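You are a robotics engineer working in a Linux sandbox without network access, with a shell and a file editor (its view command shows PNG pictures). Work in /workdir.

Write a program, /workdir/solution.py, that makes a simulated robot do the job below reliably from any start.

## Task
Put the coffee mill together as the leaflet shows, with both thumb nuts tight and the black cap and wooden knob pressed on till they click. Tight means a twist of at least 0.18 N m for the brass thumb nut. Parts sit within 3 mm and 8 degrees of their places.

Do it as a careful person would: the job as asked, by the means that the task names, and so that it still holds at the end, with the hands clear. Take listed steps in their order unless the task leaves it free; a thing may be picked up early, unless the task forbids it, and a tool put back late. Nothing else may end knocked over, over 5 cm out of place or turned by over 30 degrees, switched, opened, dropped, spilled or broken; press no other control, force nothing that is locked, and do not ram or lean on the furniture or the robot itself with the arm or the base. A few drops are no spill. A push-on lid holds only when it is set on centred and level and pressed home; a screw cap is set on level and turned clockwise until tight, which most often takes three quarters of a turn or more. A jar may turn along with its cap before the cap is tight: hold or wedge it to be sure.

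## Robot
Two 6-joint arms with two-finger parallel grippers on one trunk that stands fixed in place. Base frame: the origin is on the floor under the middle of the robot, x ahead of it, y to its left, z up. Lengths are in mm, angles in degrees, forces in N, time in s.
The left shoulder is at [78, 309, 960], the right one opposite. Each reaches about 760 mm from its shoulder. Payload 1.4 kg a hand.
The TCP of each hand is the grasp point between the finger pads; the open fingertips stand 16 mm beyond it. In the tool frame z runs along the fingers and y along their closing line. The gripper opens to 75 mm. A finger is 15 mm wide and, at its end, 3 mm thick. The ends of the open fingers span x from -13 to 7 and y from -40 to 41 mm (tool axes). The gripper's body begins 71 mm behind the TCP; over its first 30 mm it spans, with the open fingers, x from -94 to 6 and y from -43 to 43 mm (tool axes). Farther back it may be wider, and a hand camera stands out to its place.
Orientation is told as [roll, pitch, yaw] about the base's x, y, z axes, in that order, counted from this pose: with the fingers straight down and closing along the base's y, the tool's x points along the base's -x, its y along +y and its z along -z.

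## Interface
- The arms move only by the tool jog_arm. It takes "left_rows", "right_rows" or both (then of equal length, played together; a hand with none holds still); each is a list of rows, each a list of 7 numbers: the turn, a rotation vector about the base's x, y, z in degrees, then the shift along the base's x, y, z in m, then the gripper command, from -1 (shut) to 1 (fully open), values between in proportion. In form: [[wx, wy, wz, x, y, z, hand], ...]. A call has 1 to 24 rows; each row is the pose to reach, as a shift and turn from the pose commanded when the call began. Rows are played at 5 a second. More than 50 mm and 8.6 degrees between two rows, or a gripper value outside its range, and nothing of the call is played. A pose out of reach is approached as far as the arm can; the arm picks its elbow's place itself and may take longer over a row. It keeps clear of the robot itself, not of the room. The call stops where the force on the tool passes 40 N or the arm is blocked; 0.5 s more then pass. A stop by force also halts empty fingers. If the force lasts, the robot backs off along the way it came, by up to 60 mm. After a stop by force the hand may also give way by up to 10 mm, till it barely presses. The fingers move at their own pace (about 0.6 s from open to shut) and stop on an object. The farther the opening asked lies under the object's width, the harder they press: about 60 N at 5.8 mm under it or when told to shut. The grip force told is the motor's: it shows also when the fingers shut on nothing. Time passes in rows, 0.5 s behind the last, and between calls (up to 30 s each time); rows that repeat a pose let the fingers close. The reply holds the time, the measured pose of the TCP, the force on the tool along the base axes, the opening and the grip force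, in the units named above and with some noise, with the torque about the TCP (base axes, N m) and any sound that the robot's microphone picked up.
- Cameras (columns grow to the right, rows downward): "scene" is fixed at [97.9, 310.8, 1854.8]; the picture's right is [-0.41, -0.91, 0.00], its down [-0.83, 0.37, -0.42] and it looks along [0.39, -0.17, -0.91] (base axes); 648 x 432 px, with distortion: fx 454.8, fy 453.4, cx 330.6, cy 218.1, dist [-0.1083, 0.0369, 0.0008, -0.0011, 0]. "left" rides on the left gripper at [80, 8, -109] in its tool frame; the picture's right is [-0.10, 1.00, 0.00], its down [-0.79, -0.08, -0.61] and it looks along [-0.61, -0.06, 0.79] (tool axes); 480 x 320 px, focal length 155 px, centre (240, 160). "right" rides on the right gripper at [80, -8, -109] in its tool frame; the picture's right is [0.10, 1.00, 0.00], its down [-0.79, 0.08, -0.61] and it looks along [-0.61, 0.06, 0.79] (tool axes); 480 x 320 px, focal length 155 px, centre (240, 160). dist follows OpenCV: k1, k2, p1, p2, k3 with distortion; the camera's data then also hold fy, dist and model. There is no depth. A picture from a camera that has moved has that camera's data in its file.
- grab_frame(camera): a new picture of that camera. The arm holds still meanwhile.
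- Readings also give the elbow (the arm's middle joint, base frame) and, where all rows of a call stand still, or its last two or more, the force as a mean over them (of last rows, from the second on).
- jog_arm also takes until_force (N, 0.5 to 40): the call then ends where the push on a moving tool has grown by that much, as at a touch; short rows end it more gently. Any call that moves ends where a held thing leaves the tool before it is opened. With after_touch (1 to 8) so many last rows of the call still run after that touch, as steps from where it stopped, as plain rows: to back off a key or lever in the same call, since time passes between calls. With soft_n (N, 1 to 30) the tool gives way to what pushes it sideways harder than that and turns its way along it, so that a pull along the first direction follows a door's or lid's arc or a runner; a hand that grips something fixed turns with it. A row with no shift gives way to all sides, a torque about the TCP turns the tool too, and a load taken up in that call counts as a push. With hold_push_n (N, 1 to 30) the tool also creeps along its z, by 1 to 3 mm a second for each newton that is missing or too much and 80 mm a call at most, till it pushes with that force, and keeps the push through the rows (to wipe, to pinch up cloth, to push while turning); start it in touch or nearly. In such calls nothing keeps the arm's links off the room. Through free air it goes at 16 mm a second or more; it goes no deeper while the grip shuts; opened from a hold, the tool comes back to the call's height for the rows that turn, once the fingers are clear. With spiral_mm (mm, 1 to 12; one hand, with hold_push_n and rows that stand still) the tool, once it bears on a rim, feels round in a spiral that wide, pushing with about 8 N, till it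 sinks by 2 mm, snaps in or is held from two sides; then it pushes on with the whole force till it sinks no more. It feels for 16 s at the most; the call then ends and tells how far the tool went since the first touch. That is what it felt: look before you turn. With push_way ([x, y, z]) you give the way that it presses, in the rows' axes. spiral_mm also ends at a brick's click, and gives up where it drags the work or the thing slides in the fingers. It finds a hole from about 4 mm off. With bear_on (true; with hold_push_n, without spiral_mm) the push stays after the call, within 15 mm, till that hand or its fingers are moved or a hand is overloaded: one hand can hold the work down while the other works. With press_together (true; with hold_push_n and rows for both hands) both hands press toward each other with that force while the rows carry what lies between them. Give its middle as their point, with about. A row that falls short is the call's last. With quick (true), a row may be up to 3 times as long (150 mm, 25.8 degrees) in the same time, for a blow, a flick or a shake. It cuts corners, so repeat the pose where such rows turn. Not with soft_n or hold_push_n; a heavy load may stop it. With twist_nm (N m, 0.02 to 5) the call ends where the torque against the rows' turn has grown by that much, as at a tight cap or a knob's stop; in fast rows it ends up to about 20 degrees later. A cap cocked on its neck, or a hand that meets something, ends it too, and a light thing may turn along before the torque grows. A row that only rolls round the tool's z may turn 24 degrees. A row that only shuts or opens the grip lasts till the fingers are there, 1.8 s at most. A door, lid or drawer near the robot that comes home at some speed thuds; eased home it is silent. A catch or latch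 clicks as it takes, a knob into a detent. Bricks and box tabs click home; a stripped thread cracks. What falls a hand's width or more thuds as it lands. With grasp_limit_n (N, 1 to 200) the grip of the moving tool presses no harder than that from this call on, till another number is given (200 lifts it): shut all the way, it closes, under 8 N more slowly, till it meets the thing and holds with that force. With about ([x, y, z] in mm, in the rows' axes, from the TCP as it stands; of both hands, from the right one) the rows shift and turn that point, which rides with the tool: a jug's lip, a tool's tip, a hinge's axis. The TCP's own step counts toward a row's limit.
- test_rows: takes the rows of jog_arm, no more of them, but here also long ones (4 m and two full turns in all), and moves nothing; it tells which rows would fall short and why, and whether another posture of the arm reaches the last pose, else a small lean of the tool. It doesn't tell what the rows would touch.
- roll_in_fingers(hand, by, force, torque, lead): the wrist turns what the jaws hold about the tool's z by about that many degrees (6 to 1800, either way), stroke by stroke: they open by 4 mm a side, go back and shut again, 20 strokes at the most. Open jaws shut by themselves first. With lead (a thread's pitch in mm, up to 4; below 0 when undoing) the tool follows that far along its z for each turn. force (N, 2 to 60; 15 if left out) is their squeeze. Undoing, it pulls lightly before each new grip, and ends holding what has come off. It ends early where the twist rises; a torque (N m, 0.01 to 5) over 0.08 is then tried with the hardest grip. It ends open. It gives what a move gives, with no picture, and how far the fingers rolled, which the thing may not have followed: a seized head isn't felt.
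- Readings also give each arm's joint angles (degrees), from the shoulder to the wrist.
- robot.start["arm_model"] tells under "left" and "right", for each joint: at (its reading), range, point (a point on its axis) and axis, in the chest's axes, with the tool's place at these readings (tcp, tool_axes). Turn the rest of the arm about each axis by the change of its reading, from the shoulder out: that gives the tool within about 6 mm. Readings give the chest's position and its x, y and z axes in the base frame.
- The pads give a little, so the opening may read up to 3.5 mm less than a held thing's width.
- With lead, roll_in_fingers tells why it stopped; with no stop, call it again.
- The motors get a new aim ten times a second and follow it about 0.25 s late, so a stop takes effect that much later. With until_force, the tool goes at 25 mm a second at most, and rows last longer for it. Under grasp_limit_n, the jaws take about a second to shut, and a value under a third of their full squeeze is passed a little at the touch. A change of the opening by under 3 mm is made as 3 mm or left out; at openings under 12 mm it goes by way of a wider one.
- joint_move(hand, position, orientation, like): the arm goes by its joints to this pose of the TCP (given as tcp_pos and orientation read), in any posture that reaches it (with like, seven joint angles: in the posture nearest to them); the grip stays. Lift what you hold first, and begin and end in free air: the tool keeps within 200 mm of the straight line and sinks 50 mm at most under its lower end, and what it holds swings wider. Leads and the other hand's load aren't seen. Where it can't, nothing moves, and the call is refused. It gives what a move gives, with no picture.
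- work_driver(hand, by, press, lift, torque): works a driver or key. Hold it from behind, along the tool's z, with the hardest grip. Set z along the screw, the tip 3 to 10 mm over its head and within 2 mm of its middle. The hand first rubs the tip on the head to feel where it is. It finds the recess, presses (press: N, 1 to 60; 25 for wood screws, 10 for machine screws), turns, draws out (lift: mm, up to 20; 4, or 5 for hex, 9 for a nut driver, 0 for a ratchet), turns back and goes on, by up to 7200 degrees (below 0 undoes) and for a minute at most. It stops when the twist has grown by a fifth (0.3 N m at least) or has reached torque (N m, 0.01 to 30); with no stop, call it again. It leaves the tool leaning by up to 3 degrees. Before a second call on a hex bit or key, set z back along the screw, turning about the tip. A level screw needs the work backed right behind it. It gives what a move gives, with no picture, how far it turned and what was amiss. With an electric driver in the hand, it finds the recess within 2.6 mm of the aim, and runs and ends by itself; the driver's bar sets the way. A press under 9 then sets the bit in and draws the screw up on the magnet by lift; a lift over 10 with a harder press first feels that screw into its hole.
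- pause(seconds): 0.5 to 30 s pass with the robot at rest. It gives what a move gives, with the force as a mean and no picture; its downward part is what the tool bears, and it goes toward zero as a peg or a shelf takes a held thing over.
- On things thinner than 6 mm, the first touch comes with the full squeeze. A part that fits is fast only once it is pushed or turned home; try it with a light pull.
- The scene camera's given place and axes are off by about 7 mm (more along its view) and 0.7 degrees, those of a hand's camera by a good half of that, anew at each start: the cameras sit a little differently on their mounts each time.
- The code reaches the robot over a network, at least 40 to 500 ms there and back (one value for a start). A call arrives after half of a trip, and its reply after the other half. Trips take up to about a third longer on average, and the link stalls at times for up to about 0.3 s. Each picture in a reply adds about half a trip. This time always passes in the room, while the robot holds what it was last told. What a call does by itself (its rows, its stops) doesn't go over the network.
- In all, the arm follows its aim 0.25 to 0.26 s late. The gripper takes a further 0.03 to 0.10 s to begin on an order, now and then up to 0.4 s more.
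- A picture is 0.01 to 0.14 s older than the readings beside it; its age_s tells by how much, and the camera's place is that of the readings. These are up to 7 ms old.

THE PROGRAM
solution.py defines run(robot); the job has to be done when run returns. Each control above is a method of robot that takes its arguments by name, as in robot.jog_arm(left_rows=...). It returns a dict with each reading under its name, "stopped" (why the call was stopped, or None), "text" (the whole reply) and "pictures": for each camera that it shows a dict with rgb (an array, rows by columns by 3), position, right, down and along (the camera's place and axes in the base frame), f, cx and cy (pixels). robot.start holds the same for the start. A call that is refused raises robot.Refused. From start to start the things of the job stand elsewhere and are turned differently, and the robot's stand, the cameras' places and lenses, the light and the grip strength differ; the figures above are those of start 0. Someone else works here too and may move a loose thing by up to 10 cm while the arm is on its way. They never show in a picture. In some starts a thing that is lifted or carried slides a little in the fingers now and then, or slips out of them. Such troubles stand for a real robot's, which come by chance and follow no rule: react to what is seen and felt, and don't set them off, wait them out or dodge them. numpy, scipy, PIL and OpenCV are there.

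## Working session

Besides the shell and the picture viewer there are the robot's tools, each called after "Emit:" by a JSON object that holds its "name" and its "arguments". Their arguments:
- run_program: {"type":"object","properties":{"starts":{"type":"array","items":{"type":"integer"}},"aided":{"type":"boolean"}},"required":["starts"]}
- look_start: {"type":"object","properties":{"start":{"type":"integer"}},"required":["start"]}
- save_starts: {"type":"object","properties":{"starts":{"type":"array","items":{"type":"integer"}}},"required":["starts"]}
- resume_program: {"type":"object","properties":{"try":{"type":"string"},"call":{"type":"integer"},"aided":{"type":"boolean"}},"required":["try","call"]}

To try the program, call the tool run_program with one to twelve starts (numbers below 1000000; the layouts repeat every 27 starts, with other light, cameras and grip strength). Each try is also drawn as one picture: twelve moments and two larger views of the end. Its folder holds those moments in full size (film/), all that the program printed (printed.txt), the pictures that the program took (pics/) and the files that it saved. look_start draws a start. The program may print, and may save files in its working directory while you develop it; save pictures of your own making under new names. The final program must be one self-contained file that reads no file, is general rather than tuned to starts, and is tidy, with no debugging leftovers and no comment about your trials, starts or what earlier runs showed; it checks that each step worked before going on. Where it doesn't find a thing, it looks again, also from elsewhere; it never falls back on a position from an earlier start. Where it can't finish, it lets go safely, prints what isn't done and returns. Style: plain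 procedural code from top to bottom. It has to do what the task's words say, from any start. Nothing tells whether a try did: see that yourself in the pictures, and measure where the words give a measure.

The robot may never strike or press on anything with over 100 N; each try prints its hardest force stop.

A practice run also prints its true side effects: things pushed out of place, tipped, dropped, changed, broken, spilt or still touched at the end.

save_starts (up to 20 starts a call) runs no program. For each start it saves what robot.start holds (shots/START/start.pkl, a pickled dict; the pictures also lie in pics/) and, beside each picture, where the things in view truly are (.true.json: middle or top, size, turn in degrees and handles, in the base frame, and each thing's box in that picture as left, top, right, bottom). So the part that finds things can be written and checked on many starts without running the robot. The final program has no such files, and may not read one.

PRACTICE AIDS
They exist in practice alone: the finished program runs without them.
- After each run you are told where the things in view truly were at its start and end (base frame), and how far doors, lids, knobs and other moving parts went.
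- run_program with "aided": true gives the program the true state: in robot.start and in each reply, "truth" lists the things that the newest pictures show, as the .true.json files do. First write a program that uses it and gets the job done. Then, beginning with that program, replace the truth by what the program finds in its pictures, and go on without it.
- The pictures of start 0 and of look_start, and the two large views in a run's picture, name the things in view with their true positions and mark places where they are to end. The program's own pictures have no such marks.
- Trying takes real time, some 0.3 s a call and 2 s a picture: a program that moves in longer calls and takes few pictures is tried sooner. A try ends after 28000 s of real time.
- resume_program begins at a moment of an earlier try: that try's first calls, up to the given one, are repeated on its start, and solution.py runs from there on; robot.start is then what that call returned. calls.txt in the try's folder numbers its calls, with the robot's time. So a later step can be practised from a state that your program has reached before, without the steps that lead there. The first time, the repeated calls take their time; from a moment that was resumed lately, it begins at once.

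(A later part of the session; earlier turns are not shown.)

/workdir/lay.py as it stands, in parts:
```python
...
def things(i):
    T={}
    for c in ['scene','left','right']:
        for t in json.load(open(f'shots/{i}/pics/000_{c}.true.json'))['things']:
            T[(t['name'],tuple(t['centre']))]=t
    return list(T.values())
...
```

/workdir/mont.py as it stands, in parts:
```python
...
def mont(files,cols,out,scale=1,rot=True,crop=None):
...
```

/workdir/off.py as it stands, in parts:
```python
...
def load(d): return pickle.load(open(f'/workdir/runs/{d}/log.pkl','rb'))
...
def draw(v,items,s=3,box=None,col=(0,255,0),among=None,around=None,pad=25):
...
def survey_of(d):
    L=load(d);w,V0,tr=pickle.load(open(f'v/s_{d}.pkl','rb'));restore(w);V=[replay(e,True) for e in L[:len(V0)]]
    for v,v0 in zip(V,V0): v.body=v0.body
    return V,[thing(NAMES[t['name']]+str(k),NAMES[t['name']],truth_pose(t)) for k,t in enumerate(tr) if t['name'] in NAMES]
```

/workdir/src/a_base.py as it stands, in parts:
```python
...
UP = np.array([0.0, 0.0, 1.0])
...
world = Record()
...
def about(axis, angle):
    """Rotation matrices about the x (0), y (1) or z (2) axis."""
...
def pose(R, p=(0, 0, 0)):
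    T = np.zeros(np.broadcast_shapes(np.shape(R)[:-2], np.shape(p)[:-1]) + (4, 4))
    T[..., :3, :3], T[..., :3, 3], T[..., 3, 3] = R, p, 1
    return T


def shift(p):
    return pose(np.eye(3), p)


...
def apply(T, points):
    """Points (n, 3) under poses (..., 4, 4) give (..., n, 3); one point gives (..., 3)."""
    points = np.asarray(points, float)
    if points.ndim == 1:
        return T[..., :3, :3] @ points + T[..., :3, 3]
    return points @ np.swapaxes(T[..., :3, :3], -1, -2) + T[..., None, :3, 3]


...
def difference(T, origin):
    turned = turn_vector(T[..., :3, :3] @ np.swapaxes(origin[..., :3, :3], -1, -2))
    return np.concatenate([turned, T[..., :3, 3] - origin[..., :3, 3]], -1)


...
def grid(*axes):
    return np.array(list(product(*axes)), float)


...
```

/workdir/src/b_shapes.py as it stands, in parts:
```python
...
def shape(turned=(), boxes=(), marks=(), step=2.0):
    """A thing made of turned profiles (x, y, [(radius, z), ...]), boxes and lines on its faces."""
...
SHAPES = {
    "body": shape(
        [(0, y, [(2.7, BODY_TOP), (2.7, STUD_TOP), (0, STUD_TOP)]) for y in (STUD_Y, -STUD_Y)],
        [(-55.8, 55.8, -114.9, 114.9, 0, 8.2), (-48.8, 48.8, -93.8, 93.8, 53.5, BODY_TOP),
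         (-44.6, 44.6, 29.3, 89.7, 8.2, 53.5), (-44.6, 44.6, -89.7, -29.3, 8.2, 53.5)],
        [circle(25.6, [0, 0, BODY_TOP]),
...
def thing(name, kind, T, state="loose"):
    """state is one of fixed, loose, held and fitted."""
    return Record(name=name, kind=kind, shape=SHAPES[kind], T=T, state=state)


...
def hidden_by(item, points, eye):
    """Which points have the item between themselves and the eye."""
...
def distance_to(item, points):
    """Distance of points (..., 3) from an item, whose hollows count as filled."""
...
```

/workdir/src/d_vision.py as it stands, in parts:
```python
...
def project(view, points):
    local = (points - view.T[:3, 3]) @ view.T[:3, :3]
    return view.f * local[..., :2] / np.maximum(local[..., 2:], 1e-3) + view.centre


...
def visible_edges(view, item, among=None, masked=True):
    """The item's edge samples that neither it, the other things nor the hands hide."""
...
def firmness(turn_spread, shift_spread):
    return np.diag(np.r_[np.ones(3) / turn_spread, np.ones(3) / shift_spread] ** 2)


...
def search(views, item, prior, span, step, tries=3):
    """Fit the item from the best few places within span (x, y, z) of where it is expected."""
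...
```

```bash
cd /workdir && cat src/e_survey.py src/dev.py src/ex3.py src/ex4.py off.py mont.py
```

```text
# ---------------------------------------------------------------- calibration

def calibrate_mount(hand, views, widths):
    """Find where the camera sits on the hand from the outline of the fingers."""
    arm, seen = world.arm[hand], []
    for view, width in zip(views, widths):
        lines = [(c + [0, width / 2, 0]) * [1, s, 1] for c in (FINGER_OUTER, FINGER_INNER) for s in (1, -1)]
        camera = Record(**{**vars(view), "T": arm.told_mount})
        seen.append((camera, in_picture(camera, np.vstack([line(a, b) for c in lines for a, b in zip(c, c[1:])]))))
    shifts = grid(*[np.arange(-12, 12.1, 1.5)] * 3)
    offset = shifts[np.argmax(sum(edge_response(v, project(v, e.points + shifts[:, None]), e.normals) @ e.weights
                                  for v, e in seen))]
    for reach in (3, 3, 2, 2, 2, 2):
        H, b, _ = map(sum, zip(*[edge_terms(v, e, e.points + offset, 0, reach) for v, e in seen]))
        offset = offset + np.linalg.solve(H[3:, 3:] + np.eye(3), b[3:])
    arm.mount = shift(-offset) @ arm.told_mount


def sight_body(view, guess, tries):
    """Find the body near a guess in a view whose camera pose is still unsure; sets view.body."""
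    middle = apply(guess, SHAPES["body"].middle)
    ray = middle - view.T[:3, 3]
    side = unit(np.cross(ray, UP))
    shifts = grid(*[np.arange(-8, 9)] * 2) @ [side, unit(np.cross(ray, side))] * np.linalg.norm(ray) / 120
    guesses = []
    for spread in np.linspace(0, 1.3, tries):
        change = pose(turn(chance.normal(0, [2, 2, 5]) * spread), middle + ray * chance.normal(0, 0.07) * spread)
        seen = thing("body", "body", change @ shift(-middle) @ guess)
        scores = sweep([view], seen, shifts)
        seen.T, seen.score = shift(shifts[np.argmax(scores)]) @ seen.T, scores.max()
        guesses.append(seen)
    seen = max(sorted(guesses, key=lambda g: -g.score)[:2 + tries // 10],
               key=lambda g: fit([view], g, firmness(5, 40), (4, 4, 3, 3, 3, 2, 2, 2, 2)))
    view.body = seen if seen.score > 0.38 and seen.seen > 150 else None


def calibrate_arms(views):
    """Fit both arms' error models and the body's place to the views in which the body was found."""
    n, terms = len(CAL_MEAN), {}
    for view in views:
        if view.body and view.body.score > 0.75 * np.median(
                [v.body.score for v in views if v.body and v.hand == view.hand]):
            swung = lever(view.body.T, view.T)
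            spread = swung @ inverse(view.body.firm + 1e-3 * np.eye(6)) @ swung.T + inverse(firmness(0.12, 0.5))
            terms.setdefault(view.hand, []).append(
                (view.q, view.slack, inverse(view.body.T) @ view.T, np.linalg.cholesky(inverse(spread))))
    terms = {hand: [np.array(column) for column in zip(*rows)] for hand, rows in terms.items()}

    def unpack(x):
        cals = {hand: CAL_MEAN + CAL_SPREAD * x[k * n:(k + 1) * n] for k, hand in enumerate(HANDS)}
        return cals, pose(about(2, x[-1]), [10 * x[-3], 10 * x[-2], TABLE])

    def residuals(x):
        (cals, T), misses = unpack(x), [x[:2 * n]]
        for hand, (q, slack, cameras, scale) in terms.items():
            miss = difference(T @ cameras, true_pose(hand, cals[hand], q, slack) @ camera_mount(hand, cals[hand]))
            misses.append(np.einsum("ni,nij->nj", miss, scale).ravel())
        return np.concatenate(misses)

    start = np.r_[np.zeros(2 * n), np.median([v.body.T[:2, 3] for v in views if v.body], 0) / 10, 0]
    cals, T = unpack(least_squares(residuals, start, loss="soft_l1", f_scale=2, max_nfev=25, ftol=1e-4).x)
    world.things["body"] = thing("body", "body", T, "fixed")
    for hand in HANDS:
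        world.arm[hand].cal = cals[hand]
    for view in views:
        before = view.T
        place_camera(view)
        if view.body:
            view.body.T = view.T @ inverse(before) @ view.body.T


def start_up(robot):
    world.robot, world.things, world.arm = robot, {}, {}
    world.room = [block(np.eye(4), -200, 175, -470, 470, 780, 900)]
    for hand in HANDS:
        T = read_pose(robot.start, hand)
        mount = inverse(T) @ camera_pose(robot.start["pictures"][hand])
        world.arm[hand] = Record(q=joints(hand, T), slack=np.zeros(6), cal=CAL_MEAN, lag=JOINT_LAG.copy(),
                                 told_mount=mount, mount=mount, opening=75.0, load=None)
    take_readings(robot.start)
    for hand in HANDS:
        hold_still(hand)


# ---------------------------------------------------------------- survey

def first_views(hand):
    """Look out from close to the trunk; learn the camera's mount and the table's colour, and find the body."""
    arm, side, views, widths = world.arm[hand], 1 if hand == "left" else -1, [], []
    for azimuth, radius, tilt, arm.opening in ((20, 250, 18, 75), (-8, 250, 24, 30), (-30, 270, 32, 60)):
        place = SHOULDER[hand] + about(2, azimuth * side) @ [radius, 0, 35]
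        travel(hand, pose(pointing(0.7 * azimuth * side, tilt), place))
        views.append(look(hand))
        widths.append(arm.width)
    park(hand)
    calibrate_mount(hand, views, widths)
    for view, arm.width in zip(views, widths):
        place_camera(view)
        mask_hands(view)
    pixels = project(views[1], grid(np.arange(330, 560, 12), np.arange(-300, 400, 12), [TABLE]))
    arm.table_tone = np.median(sample(views[1].tone, pixels[sample(views[1].mask, pixels) == 0]), 0)
    inside = grid(np.linspace(-45, 45, 5), np.linspace(-90, 90, 11), np.linspace(5, 72, 4))
    places = grid(np.arange(300, 850, 8), np.arange(-250, 400, 8), [TABLE])
    for view in views:
        d = view.tone - arm.table_tone
        m = (d[..., 1] > 0.06) & (d[..., 1] < 0.33) & (d[..., 0] < 0.03) & (d[..., 2] < d[..., 1] - 0.08)
        cover = sample(np.where(view.mask > 0, np.float32(0.3), m), project(view, places[:, None] + inside)).mean(1)
        if cover.max() > 0.6:
            sight_body(view, shift(places[np.argmax(cover)]), 50)
    return views


def find_furniture(views):
    body = world.things["body"]
    world.table = thing("table", "table", body.T)
    search(views, world.table, firmness(np.array([0.01, 0.01, 1]), np.array([30, 30, 0.01])), (40, 60, 0), 4)
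    world.room.append(block(world.table.T, 145, 300, -900, 900, 0, 700))
    leaflets = [thing("leaflet", "leaflet", body.T @ pose(about(2, yaw) @ about(1, 15), [0, 360, 0]), "fixed")
                for yaw in range(-12, 13, 4)]
    prior = firmness(np.array([0.3, 0.3, 3]), np.array([200, 200, 1]))
    world.things["leaflet"] = max(leaflets, key=lambda item: search(views, item, prior, (130, 180, 0), 5, 1))


def high_poses(hand, n=900):
    """Random poses that keep well clear of everything."""
    azimuth, radius, height, tilt, side, roll = chance.uniform(
        (-65, 150, -45, -20, -25, -100), (65, 620, 50, 55, 25, 100), (n, 6)).T
    T = pose(pointing(azimuth, tilt) @ about(0, side) @ about(2, roll),
             SHOULDER[hand] + about(2, azimuth)[:, :, 0] * radius[:, None] + np.outer(height, UP))
    T = T[joint_room(hand, T) > 6]
    return T[clearance(hand, T, world.arm[hand].opening) > 35]


def sharpness(view, cameras, points):
    """How well each of the camera poses would show each point, from 0 to 1."""
    local = apply(inverse(cameras), points)
    free = sample(view.mask, project(Record(**{**vars(view), "T": np.eye(4)}), local)) == 0
    for k, camera in enumerate(cameras):
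        free[k] &= ~hidden_by(world.things["body"], points, camera[:3, 3])
    return free * np.minimum(1, (220 / np.linalg.norm(local, axis=2)) ** 2)


def more_views(views, count):
    """Add views of what has been seen least of the table, and of the body from new postures."""
    body = world.things["body"]
    cells = apply(world.table.T, grid(np.arange(-235, 130, 25), np.arange(-575, 590, 25), [10]))
    behind = apply(inverse(world.things["leaflet"].T), cells)
    cells = cells[((behind[:, 0] < 0) | (np.abs(behind[:, 1]) > 210)) & (distance_to(body, cells) > 15)]
    weights = np.where(distance_to(body, cells) < 80, 3, 1)
    corners = apply(body.T, grid((-60, 60), (-100, 0, 100), [BODY_TOP + 2]))
    for hand in HANDS:
        T, own = high_poses(hand), [v for v in views if v.hand == hand]
        cameras = T @ camera_mount(hand, world.arm[hand].cal)
        shown, body_shown = sharpness(own[-1], cameras, cells), np.sqrt(sharpness(own[-1], cameras, corners)).mean(1)
        for _ in range(count):
            cover = sum(sharpness(v, v.T[None], cells)[0] for v in views)
            postures = [v.q for v in views if v.hand == hand and v.body]
            novelty = np.linalg.norm(joints(hand, T)[:, None] - postures, axis=2).min(1)
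            gain = (np.exp(-cover) - np.exp(-cover - shown)) @ weights + 3 * body_shown ** 2 * np.sqrt(novelty)
            path = next(filter(lambda p: p is not None, (route(hand, T[k]) for k in np.argsort(-gain))))
            follow(hand, path, rest=3)
            views.append(look(hand))
            sight_body(views[-1], body.T, 12)
            calibrate_arms(views)
        park(hand)


import pickle, time, traceback, copy
np.set_printoptions(precision=2,suppress=True,linewidth=200)
LOG=[]
class Spy:
    def __init__(s,r): s.r=r;s.start=r.start;s.Refused=r.Refused;s.n=0;s.truth=r.start.get('truth');s.pic=None
    def __getattr__(s,k):
        def f(**kw):
            s.n+=1;o=getattr(s.r,k)(**kw)
            if k=='grab_frame': s.truth=o.get('truth');s.pic=o['pictures'][kw['camera']]
            for key in o:
                if 'sound' in key or 'heard' in key: print('   SOUND',s.n,o[key])
            return o
        return f
def snapshot():
    w={k:v for k,v in vars(world).items() if k not in('robot','reply','views')}
    memo={id(s):n for n,s in SHAPES.items()}
    for b in w['room']: memo[id(b)]=b
    return copy.deepcopy(w,memo)
def restore(w):
    vars(world).update(copy.deepcopy(w))
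    for t in list(world.things.values())+([world.table] if hasattr(world,'table') else []): t.shape=SHAPES[t.kind]
_look=look
def look(hand):
    w=snapshot();v=_look(hand)
    LOG.append(dict(hand=hand,pic=world.robot.pic,w=w,truth=world.robot.truth,n=world.robot.n,by=[f.name for f in traceback.extract_stack()[-4:-1]]));v.i=len(LOG)-1
    return v
def savelog(): pickle.dump(LOG,open('log.pkl','wb'))
def resume(robot,w):
    restore(w);world.robot=Spy(robot)
    take_readings(robot.start if 'left_tcp_pos' in robot.start else world.robot.pause(seconds=0.5))
def run(robot):
    start_up(Spy(robot));t0=time.process_time()
    try:
        for h in HANDS: park(h)
        views=first_views('left')+first_views('right')
        calibrate_arms(views);find_furniture(views)
        world.room.append(block(world.table.T,-260,145,-900,900,0,140))
        more_views(views,8)
        B=world.things['body'].T
        D=np.array([difference(v.body.T,B) for v in views if v.body])
        print(len(D),np.median(np.abs(D),0),np.abs(D).max(0),difference(world.table.T,B),round(time.process_time()-t0))
    finally:
        savelog()
def run(robot):
    resume(robot,pickle.load(open('/workdir/v/s_010_start0.pkl','rb'))[0]);world.room=world.room[:2]
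    for h in HANDS: hold_still(h)
    base=np.array([.3,1.35,.75,.58,.65,.6]);off=np.array([0,-.05,-.25,0,0,0]);B=world.things['body'].T
    h='left';arm=world.arm[h];travel(h,pose(pointing(-22,35),B[:3,3]+[-10,0,150]));travel(h,pose(pointing(-22,35),B[:3,3]+[-10,0,110]))
    look(h)
    q=arm.q+off
    for j in (0,1,4):
        for a in (0,.4,.8,.4,0,-.4,-.8,-.4,0):
            play(h,[q+np.eye(6)[j]*a*base[j]]*2);look(h)
    for n in range(40):
        q=arm.q;k=chance.uniform(1.1,[4,2.3,2.8,3.3,3,3])*chance.choice([-1,0,1],6,p=[.3,.4,.3])
        play(h,[q+off+k*base,q+off]);look(h);LOG[-1]['k']=k
    savelog()
# offline helpers: exec the library, replay logged pictures
import glob,pickle,sys,time
for f in sorted(glob.glob('/workdir/src/[a-h]_*.py')): exec(compile(open(f).read(),f,'exec'))
exec(compile(open('/workdir/src/dev.py').read(),'/workdir/src/dev.py','exec'))
from mont import mont,zoom
class Fake:
    def grab_frame(s,camera): return {'pictures':{camera:s.pic}}
world.robot=Fake()
def load(d): return pickle.load(open(f'/workdir/runs/{d}/log.pkl','rb'))
def replay(e,keep=False):
    if keep:
        for h in HANDS:
            for k in('q','slack','width','opening'): setattr(world.arm[h],k,getattr(e['w']['arm'][h],k))
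    else: restore(e['w'])
    world.robot.pic=e['pic'];v=_look(e['hand']);v.rgb=e['pic']['rgb'];return v
def draw(v,items,s=3,box=None,col=(0,255,0),among=None,around=None,pad=25):
    m=cv2.resize((255*(v.rgb[:,:,::-1]/255.)**0.7).astype(np.uint8),None,fx=s,fy=s,interpolation=cv2.INTER_CUBIC)
    for k,it in enumerate(items):
        for p in visible_edges(v,it,among).pixels:
            cv2.circle(m,tuple(int(x) for x in((p+0.5)*s-0.5).round()),0 if s<4 else 1,[col,(255,0,255),(255,255,0),(0,0,255)][k%4],-1)
    if around is not None:
        c=project(v,np.asarray(around,float));c=np.clip(c,pad,np.array(v.rgb.shape[1::-1])-pad).astype(int);box=(c[0]-pad,c[1]-pad,c[0]+pad,c[1]+pad)
    if box: m=m[box[1]*s:box[3]*s,box[0]*s:box[2]*s]
    return np.ascontiguousarray(m)

from dims import NAMES
def truth_pose(t):
    n=NAMES[t['name']];R=about(2,float(t['yaw']));c=np.array([*t['centre'][:2],t['foot_top_z'][0]])
    if n=='crank': c=c-R@[45,0,0]
    if n=='drawer': R=R@about(2,90.);c=c+R@[12.8,0,0]
    if n=='knob' and t['tilt']>45: R=R@about(1,-90.);c=c+[0,0,14]-R@[0,0,20]
    return pose(R,c)
def survey_of(d):
    L=load(d);w,V0,tr=pickle.load(open(f'v/s_{d}.pkl','rb'));restore(w);V=[replay(e,True) for e in L[:len(V0)]]
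    for v,v0 in zip(V,V0): v.body=v0.body
    return V,[thing(NAMES[t['name']]+str(k),NAMES[t['name']],truth_pose(t)) for k,t in enumerate(tr) if t['name'] in NAMES]
import sys,cv2,numpy as np,glob
def mont(files,cols,out,scale=1,rot=True,crop=None):
    ims=[]
    for f in files:
        m=cv2.imread(f) if isinstance(f,str) else f
        if crop: m=m[crop[1]:crop[3],crop[0]:crop[2]]
        if rot: m=m[::-1,::-1]
        m=cv2.resize(m,None,fx=scale,fy=scale,interpolation=cv2.INTER_CUBIC)
        if isinstance(f,str): cv2.putText(m,f.split('/')[-1][:-4],(3,14),0,0.5,(0,255,255))
        ims.append(m)
    H=max(m.shape[0] for m in ims);W=max(m.shape[1] for m in ims)
    ims=[cv2.copyMakeBorder(m,0,H-m.shape[0],0,W-m.shape[1],0) for m in ims]
    while len(ims)%cols: ims.append(ims[0]*0)
    cv2.imwrite(out,np.vstack([np.hstack(ims[i:i+cols]) for i in range(0,len(ims),cols)]))
def zoom(rgb,box,s,grid=20,flip=True):
    x0,y0,x1,y1=box
    m=np.ascontiguousarray((rgb[::-1,::-1,::-1] if flip else rgb[:,:,::-1])[y0:y1,x0:x1])
    m=(255*(m/255.)**0.7).astype(np.uint8)
    m=cv2.resize(m,None,fx=s,fy=s,interpolation=cv2.INTER_CUBIC)
    if grid:
        for x in range(-(-x0//grid)*grid,x1,grid): cv2.line(m,(int((x-x0)*s),0),(int((x-x0)*s),8),(0,255,255));cv2.putText(m,str(x),(int((x-x0)*s)-10,20),0,0.4,(0,255,255))
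        for y in range(-(-y0//grid)*grid,y1,grid): cv2.line(m,(0,int((y-y0)*s)),(8,int((y-y0)*s)),(0,255,255));cv2.putText(m,str(y),(10,int((y-y0)*s)+4),0,0.4,(0,255,255))
    return m
```

View /workdir/start0/pics/000_scene.png

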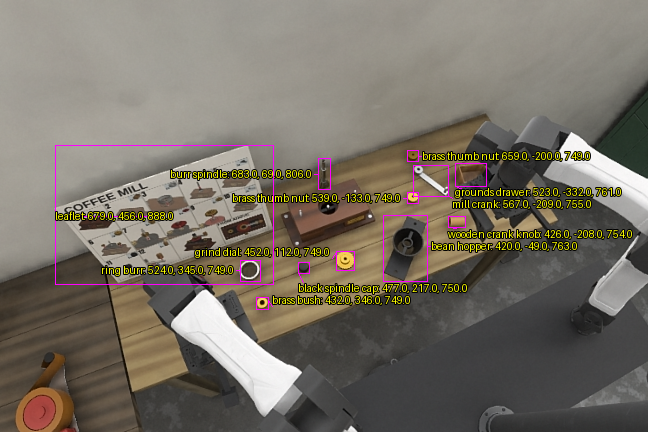

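```bash
cd /workdir && ls v runs | head -150 && cat dims.py | head -30 && cat runs/010_start0/printed.txt && tail -5 runs/010_start0/calls.txt | cut -c1-300
```

```text
runs:
003_start8
004_start0
005_start0
006_start0
007_start0
008_start0
009_start1
009_start10
009_start11
009_start12
009_start2
009_start3
009_start4
009_start5
009_start6
009_start7
009_start8
009_start9
010_start0
010_start3
011_start13
011_start14
011_start15
011_start16
011_start17
011_start18
011_start19
011_start20
011_start21
011_start22
011_start23
011_start24
012_start0
012_start8
013_start0
014_start0

v:
a.png
b.png
cache.pkl
cams.pkl
col.pkl
ims.pkl
laydraw.py
lin.pkl
p_010_start0.pkl
p_010_start3.pkl
p_011_start13.pkl
p_011_start14.pkl
p_011_start15.pkl
p_011_start16.pkl
p_011_start17.pkl
p_011_start18.pkl
p_011_start19.pkl
p_011_start20.pkl
p_011_start21.pkl
p_011_start22.pkl
p_011_start23.pkl
p_011_start24.pkl
ph1.pkl
s_010_start0.pkl
s_010_start3.pkl
s_011_start13.pkl
s_011_start14.pkl
s_011_start15.pkl
s_011_start16.pkl
s_011_start17.pkl
s_011_start18.pkl
s_011_start19.pkl
s_011_start20.pkl
s_011_start21.pkl
s_011_start22.pkl
s_011_start23.pkl
s_011_start24.pkl
D0=dict(
body=dict(bx=56,by=115,bz=8,tx=49,ty=94,t0=53,t1=76,px=44,py=90,pw=30,sy=75,sz=102,pin=73,l0=37,l1=84,lz0=21,lz1=41,hr=26,hz=59,hi=20,sr=3.9,nx=44,ny=103),
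ring=dict(r=25,h=17.5,ri=20.5,rj=17.5,zj=9),
bush=dict(r0=9,z=12,r=13.5,h=18,ri=6.5),
cap=dict(r=13,z=16,r1=11,h=20),
dial=dict(r=23.3,z=8,r1=11,h=18,f=10.5),
nut=dict(r0=9,z=4.5,r=14.6,h=18,ri=3.4),
knob=dict(r=14,z0=2,r0=12.5,z1=36,r1=10.5,h=40,ri=4.3),
lid=dict(r0=35,z0=4,r=40,z1=7,z2=10,r1=14,h=23,ri=7),
spindle=dict(r0=16,z0=3,r1=10,z1=20,r=6,z2=80,rh=5.3,z3=118,rp=4,h=132),
hopper=dict(x=88,y=30,t=4,r0=22,z0=8,r=40,z1=36,h=46,ri=36.5,rh=13,rb=9.5,zh=38,w=4,hx=75,hr=4.7,rl=19),
crank=dict(r=13,h=14,w=8,t=5,l=103,px=95,pr=4,ph=30,f=10.5),
drawer=dict(b=-53,f=27,w=27,h=40,t=3,pf=34,pw=28,ph=42,kz=21,sr=4,k0=45,k1=53,kr=9))
def build(n,d):
    g=type('o',(),d);O=(0,0)
    if n=='body': return shape([(O,[(g.hr,g.t1),(g.hr,g.t1-0.1)])]+[((0,s*g.sy),[(g.sr,g.t1),(g.sr,g.sz),(0,g.sz)]) for s in(1,-1)],[(-g.bx,g.bx,-g.by,g.by,0,g.bz),(-g.tx,g.tx,-g.ty,g.ty,g.t0,g.t1),(-g.px,g.px,g.pw,g.py,g.bz,g.t0),(-g.px,g.px,-g.py,-g.pw,g.bz,g.t0)],[loop([(-g.px-.3,-y,z) for y,z in[(g.l0,g.lz0),(g.l1,g.lz0),(g.l1,g.lz1),(g.l0,g.lz1)]])]+[circle_points(5.3,[a*g.nx,b*g.ny,g.bz+1.5]) for a in(1,-1) for b in(1,-1)])
    if n=='ring': return shape([(O,[(g.r,0),(g.r,g.h),(g.ri,g.h),(g.rj,g.zj),(g.rj,0)])])
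    if n=='bush': return shape([(O,[(0,0),(g.r0,0),(g.r0,g.z),(g.r,g.z),(g.r,g.h),(0,g.h)])],[],[circle_points(g.ri,[0,0,g.h])])
    if n=='nut': return build('bush',d)
    if n=='cap': return shape([(O,[(0,0),(g.r,0),(g.r,g.z),(g.r1,g.h),(0,g.h)])])
    if n=='dial': return shape([(O,[(0,0),(g.r,0),(g.r,g.z),(g.r1,g.z),(g.r1,g.h),(0,g.h)])],[],[hexagon(g.f,g.h)])
    if n=='knob': return shape([(O,[(0,0),(g.r0,0),(g.r,g.z0),(g.r,g.z1),(g.r1,g.h),(0,g.h)])],[],[circle_points(g.ri,[0,0,0])])
    if n=='lid': return shape([(O,[(0,0),(g.r0,0),(g.r0,g.z0),(g.r,g.z0),(g.r,g.z1),(g.r1,g.z2),(g.r1,g.h),(0,g.h)])],[],[circle_points(g.ri,[0,0,g.h])])
    if n=='spindle': return shape([(O,[(0,0),(g.r0,0),(g.r0,g.z0),(g.r1,g.z1),(g.r,g.z1),(g.r,g.z2),(g.rh,g.z2),(g.rh,g.z3),(g.rp,g.z3),(g.rp,g.h),(0,g.h)])])
    if n=='hopper': return shape([(O,[(g.r0,g.t),(g.r0,g.z0),(g.r,g.z1),(g.r,g.h),(g.ri,g.h)])],[(-g.x,g.x,-g.y,g.y,0,g.t)],[circle_points(r,[0,0,g.zh]) for r in(g.rh,g.rb)]+[circle_points(g.hr,[s*g.hx,0,g.t]) for s in(1,-1)]+[line_points([a*14,b*g.w,g.zh],[a*34,b*g.w,g.zh]) for a in(1,-1) for b in(1,-1)])
    if n=='crank': return shape([(O,[(0,0),(g.r,0),(g.r,g.h),(0,g.h)]),((g.px,0),[(g.pr,g.t),(g.pr,g.ph-1),(0,g.ph)])],[(10,g.l,-g.w,g.w,0,g.t)],[hexagon(g.f,g.h)])
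    if n=='drawer': return shape([((0,g.kz),[(g.sr,g.pf),(g.sr,g.k0),(g.kr,g.k0),(g.kr,g.k1),(0,g.k1)])],[(-g.w,g.w,0,g.h,g.b,g.f),(-g.pw,g.pw,0,g.ph,g.f+.5,g.pf)],[loop([(x*(g.w-g.t),g.h,z) for x,z in[(1,g.b+g.t),(1,g.f-g.t),(-1,g.f-g.t),(-1,g.b+g.t)]])])
NAMES={'grounds drawer':'drawer','ring burr':'ring','burr spindle':'spindle','bean hopper':'hopper','brass bush':'bush','hopper lid':'lid','grind dial':'dial','mill crank':'crank','brass thumb nut':'nut','black spindle cap':'cap','wooden crank knob':'knob'}
def true_pose(t):
    n=NAMES[t['name']];R=rz(t['yaw']);c=np.array([*t['centre'][:2],t['foot_top_z'][0]])
22 [0.15 0.16 0.15 0.6  0.81 0.4 ] [0.52 0.55 0.55 3.66 3.67 3.99] [ 0.    0.01 -0.4  12.3   2.18 -0.  ] 11
56 150.7 s jog_arm
57 151.0 s grab_frame
58 154.9 s jog_arm
59 155.3 s grab_frame
60 160.5 s jog_arm
```

```bash
cd /workdir && cat > t1.py <<'E'
exec(open('off.py').read())
V,tr=survey_of('011_start13')
P=pickle.load(open('v/p_011_start13.pkl','rb'))
items=[thing(*p) for p in P]
print([(p[0],p[2][:3,3].round()) for p in P])
mont([draw(v,[],1) for v in V[6:22:2]+V[1:2]],3,'v/a.png')
E
python t1.py
```

```text
[('drawer0', array([ 480., -335.,  740.])), ('ring1', array([631.,  58., 740.])), ('spindle2', array([466., 311., 740.])), ('hopper3', array([ 509., -126.,  740.])), ('lid4', array([400., 490., 740.])), ('dial5', array([311., 403., 740.])), ('crank6', array([338., 135., 740.])), ('nut7', array([ 600., -299.,  740.])), ('nut8', array([ 580., -243.,  740.])), ('cap9', array([313., 499., 740.])), ('knob10', array([316., -65., 754.])), ('bush12', array([622., 148., 740.]))]
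```

View /workdir/v/a.png

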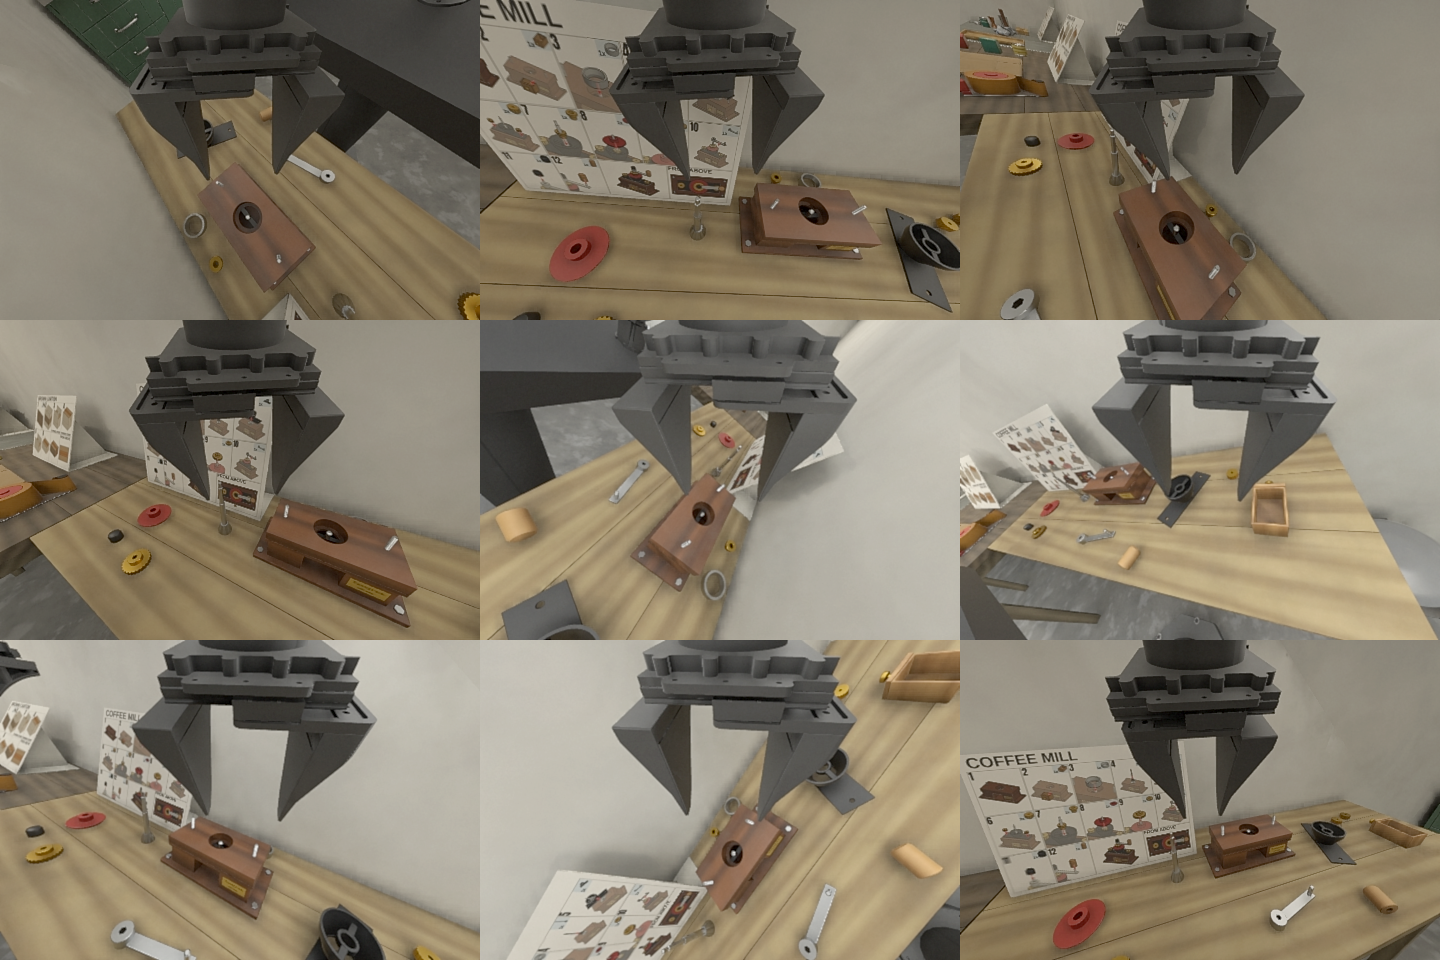

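```bash
cd /workdir && cat > src/f_find.py <<'E'
# ---------------------------------------------------------------- finding the parts

RED, BRASS, BEECH, STEEL, BLACK, PLAIN, UNSEEN = range(7)
COLOURS = {"lid": [RED], "hopper": [BLACK], "drawer": [BEECH], "crank": [STEEL], "dial": [BRASS],
           "ring": [STEEL, BLACK], "knob": [BEECH], "spindle": [STEEL, BLACK], "cap": [BLACK],
           "nut": [BRASS], "bush": [BRASS]}
LAYERS, CELL = (3, 9, 15, 24, 34, 60), 4.0


def colour_labels(view):
    bright, red, yellow = np.moveaxis(view.tone - world.arm[view.hand].table_tone, -1, 0)
    red = red - 0.6 * yellow
    grey = (yellow < -0.045) & (np.abs(red) < 0.06)
    return np.select([view.mask > 0, red > 0.3, (yellow > 0.14) & (red < 0.03), grey & (bright < -0.45), grey,
                      (red > 0.028) & (red < 0.15)], [UNSEEN, RED, BRASS, BLACK, STEEL, BEECH], PLAIN)


def colour_shares(views, points):
    """For each point and colour, the share of the views that show that colour there."""
    votes = np.zeros((len(points), UNSEEN + 1))
    for view in views:
        eye, labels = view.T[:3, 3], colour_labels(view)
        column, row = np.clip(project(view, points).round(), 0, np.array(labels.shape[::-1]) - 1).astype(int).T
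        seen = np.flatnonzero(labels[row, column] != UNSEEN)
        seen = seen[~hidden_by(world.things["body"], points[seen], eye)]
        votes[seen, labels[row[seen], column[seen]]] += (250 / np.linalg.norm(points[seen] - eye, axis=1)) ** 3
    return votes / (votes.sum(1, keepdims=True) + 0.05)


def resting_poses(kind):
    """The ways in which a part can stand or lie on the table."""
    if kind == "knob":
        return pose(about(2, np.arange(0, 180, 15))) @ pose(about(1, 90), [-19.5, 0, 13.9])
    return pose(about(2, np.arange(0, {"drawer": 360, "crank": 360, "hopper": 180}.get(kind, 1), 7.5)))


def best_views(views, item, count):
    return sorted(views, key=lambda view: -visible_edges(view, item).weights.sum())[:count]


def on_table(turn_spread, shift_spread):
    return firmness(np.array([0.01, 0.01, turn_spread]), np.array([shift_spread, shift_spread, 0.3]))


def candidates(kind, shares, places, count):
    """The poses at which the part's colour fills its shape best, and stays out of its surroundings."""
    reach = int((SHAPES[kind].radius + np.linalg.norm(SHAPES[kind].middle[:2])) / CELL) + 3
    around = grid(LAYERS, *[CELL * np.arange(-reach, reach + 1)] * 2)[:, [1, 2, 0]]
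    poses, scores = resting_poses(kind), []
    for T in poses:
        gap = distance_to(thing(kind, kind, T), around).reshape(len(LAYERS), 2 * reach + 1, -1)
        inside, shell = gap < 0, (gap > 6) & (gap < 12)
        pattern = np.float32(inside / inside.sum() - shell / shell.sum())
        scores.append(sum(cv2.filter2D(s, -1, p, borderType=cv2.BORDER_CONSTANT) for s, p in zip(shares, pattern)))
    scores, found = np.reshape(scores, (len(poses), -1)), []
    for _ in range(count):
        k, cell = np.unravel_index(np.argmax(scores), scores.shape)
        found.append((world.table.T @ shift(places[cell]) @ poses[k], scores[k, cell]))
        alike = np.linalg.norm(difference(poses, poses[k])[:, :3], axis=1) < 20
        scores[np.ix_(alike, np.linalg.norm(places - places[cell], axis=1) < 16)] = -1
    return found


def find_parts(views, names):
    """Add to the known things those of the named parts that the views show."""
    xs, ys = np.arange(-250, 150, CELL), np.arange(-600, 600, CELL)
    places = grid(xs, ys, [0])
    points = apply(world.table.T, np.vstack([places + z * UP for z in LAYERS]))
    shares = np.float32(colour_shares(views, points))
    for item in world.things.values():
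        shares[distance_to(item, points) < 5] = 0
    for kind, colours in COLOURS.items():
        for name in [n for n in names if n.split()[-1] == kind]:
            options = []
            for T, cover in candidates(kind, shares[:, colours].sum(1).reshape(-1, len(xs), len(ys)), places, 4):
                part = thing(name, kind, T)
                search(best_views(views, part, 4), part, on_table(8, 8), (6, 6, 0), 2, 1)
                part.cover = cover
                options.append(part)
            part = max(options, key=lambda p: p.score + p.cover)
            part.options = options
            world.things[name] = part
            shares[distance_to(part, points) < 5] = 0


E
cat > t1.py <<'E'
exec(open('off.py').read())
N=["drawer","ring","spindle","hopper","left nut","right nut","bush","lid","dial","crank","cap","knob"]
for d in sys.argv[1:]:
    V,tr=survey_of(d)
    P=pickle.load(open(f'v/p_{d}.pkl','rb'))
    t=time.process_time();find_parts(V,N);print(d,round(time.process_time()-t,1))
    for n in N:
        p=world.things[n]
        def err(p):
            e=[(np.linalg.norm(apply(p.T,p.shape.middle)-apply(T,p.shape.middle)),difference(p.T,T)[2]) for _,k,T in P if k==p.kind]
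            return min(e) if e else (-1,0)
        print('  %-10s'%n,'err %.1f %4.0f'%err(p),' | '.join('%.2f %.2f %3.0f'%(o.cover,o.score,err(o)[0]) for o in p.options))
E
python t1.py 011_start13 010_start0
```

```text
011_start13 9.4
  drawer     err 0.8    1 0.60 0.46   1 | 0.60 0.41  25 | 0.57 0.37  28 | 0.54 0.29  12
  ring       err 546.2   46 0.34 0.16 546 | 0.32 0.00 656 | 0.31 0.12 308 | 0.29 0.10 230
  spindle    err 1.0  141 0.52 0.51   1 | 0.43 0.06 793 | 0.43 0.16  92 | 0.42 0.23 433
  hopper     err 0.9 -179 0.41 0.57   1 | 0.38 0.26  14 | 0.37 0.32   1 | 0.37 0.17  18
  left nut   err 1.1  108 0.67 0.66   1 | 0.65 0.58   1 | 0.61 0.34 394 | 0.32 0.19  14
  right nut  err 1.2  -77 0.65 0.58   1 | 0.61 0.34 394 | 0.32 0.19  14 | 0.26 0.46   2
  bush       err 0.6 -171 0.64 0.55   1 | 0.27 0.28   6 | 0.18 0.25   9 | 0.13 0.25 385
  lid        err 0.3 -102 0.62 0.55   0 | 0.49 0.18   8 | 0.47 0.54   0 | 0.45 0.12  29
  dial       err 0.4  -47 0.65 0.56   0 | 0.52 0.27 760 | 0.51 0.22 704 | 0.45 0.23 402
  crank      err 2.1    0 0.61 0.57   2 | 0.54 0.20 283 | 0.54 0.34   2 | 0.50 0.38   7
  cap        err 550.6  -57 0.41 0.25 551 | 0.22 0.21 543 | 0.20 0.21 617 | 0.16 0.18 640
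  knob       err 1.1   -0 0.71 0.42   1 | 0.67 0.22   2 | 0.67 0.22   2 | 0.57 0.15   2
010_start0 9.1
  drawer     err 21.1  103 0.45 0.19  25 | 0.45 0.21  21 | 0.45 0.18  25 | 0.45 0.21   3
  ring       err 1.1  -88 0.59 0.49   1 | 0.38 0.16  12 | 0.33 0.13 145 | 0.32 0.17  16
  spindle    err 257.4   51 0.61 0.13 257 | 0.45 0.14 194 | 0.43 0.06 550 | 0.39 0.12  24
  hopper     err 0.4  180 0.42 0.60   0 | 0.40 0.28   8 | 0.40 0.11  29 | 0.40 0.17   6
  left nut   err 0.5  -82 0.70 0.55   1 | 0.69 0.63   1 | 0.68 0.35 489 | 0.35 0.27 219
  right nut  err 1.0 -106 0.70 0.55   1 | 0.68 0.35 489 | 0.35 0.27 219 | 0.27 0.23  10
  bush       err 0.8 -163 0.66 0.44   1 | 0.43 0.24 729 | 0.23 0.23   8 | 0.19 0.20  10
  lid        err 0.9  -83 0.62 0.56   1 | 0.48 0.15  13 | 0.46 0.57   1 | 0.46 0.18  14
  dial       err 0.4  -41 0.61 0.58   0 | 0.54 0.25 374 | 0.54 0.21 261 | 0.46 0.21 235
  crank      err 1.9    0 0.53 0.14 519 | 0.51 0.68   2 | 0.49 0.47   3 | 0.43 0.31  14
  cap        err 252.3  172 0.28 0.29 252 | 0.19 0.16 230 | 0.19 0.22 254 | 0.17 0.18 499
  knob       err 1.1    0 0.66 0.35   1 | 0.63 0.28   3 | 0.60 0.22   7 | 0.56 0.19  10
```

```bash
cd /workdir && cat > t2.py <<'E'
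exec(open('off.py').read())
PAL=np.array([(0,0,255),(0,220,255),(80,140,255),(255,255,200),(0,0,0),(90,120,90),(120,60,120)],np.uint8)
ims=[]
for d,ks in (('011_start13',(6,10,16)),('010_start0',(7,12,17))):
    V,tr=survey_of(d)
    ims+=[draw(V[k],[],1) for k in ks]+[PAL[colour_labels(V[k])] for k in ks]
mont(ims,3,'v/a.png')
E
python t2.py
```

```text
(no output)
```

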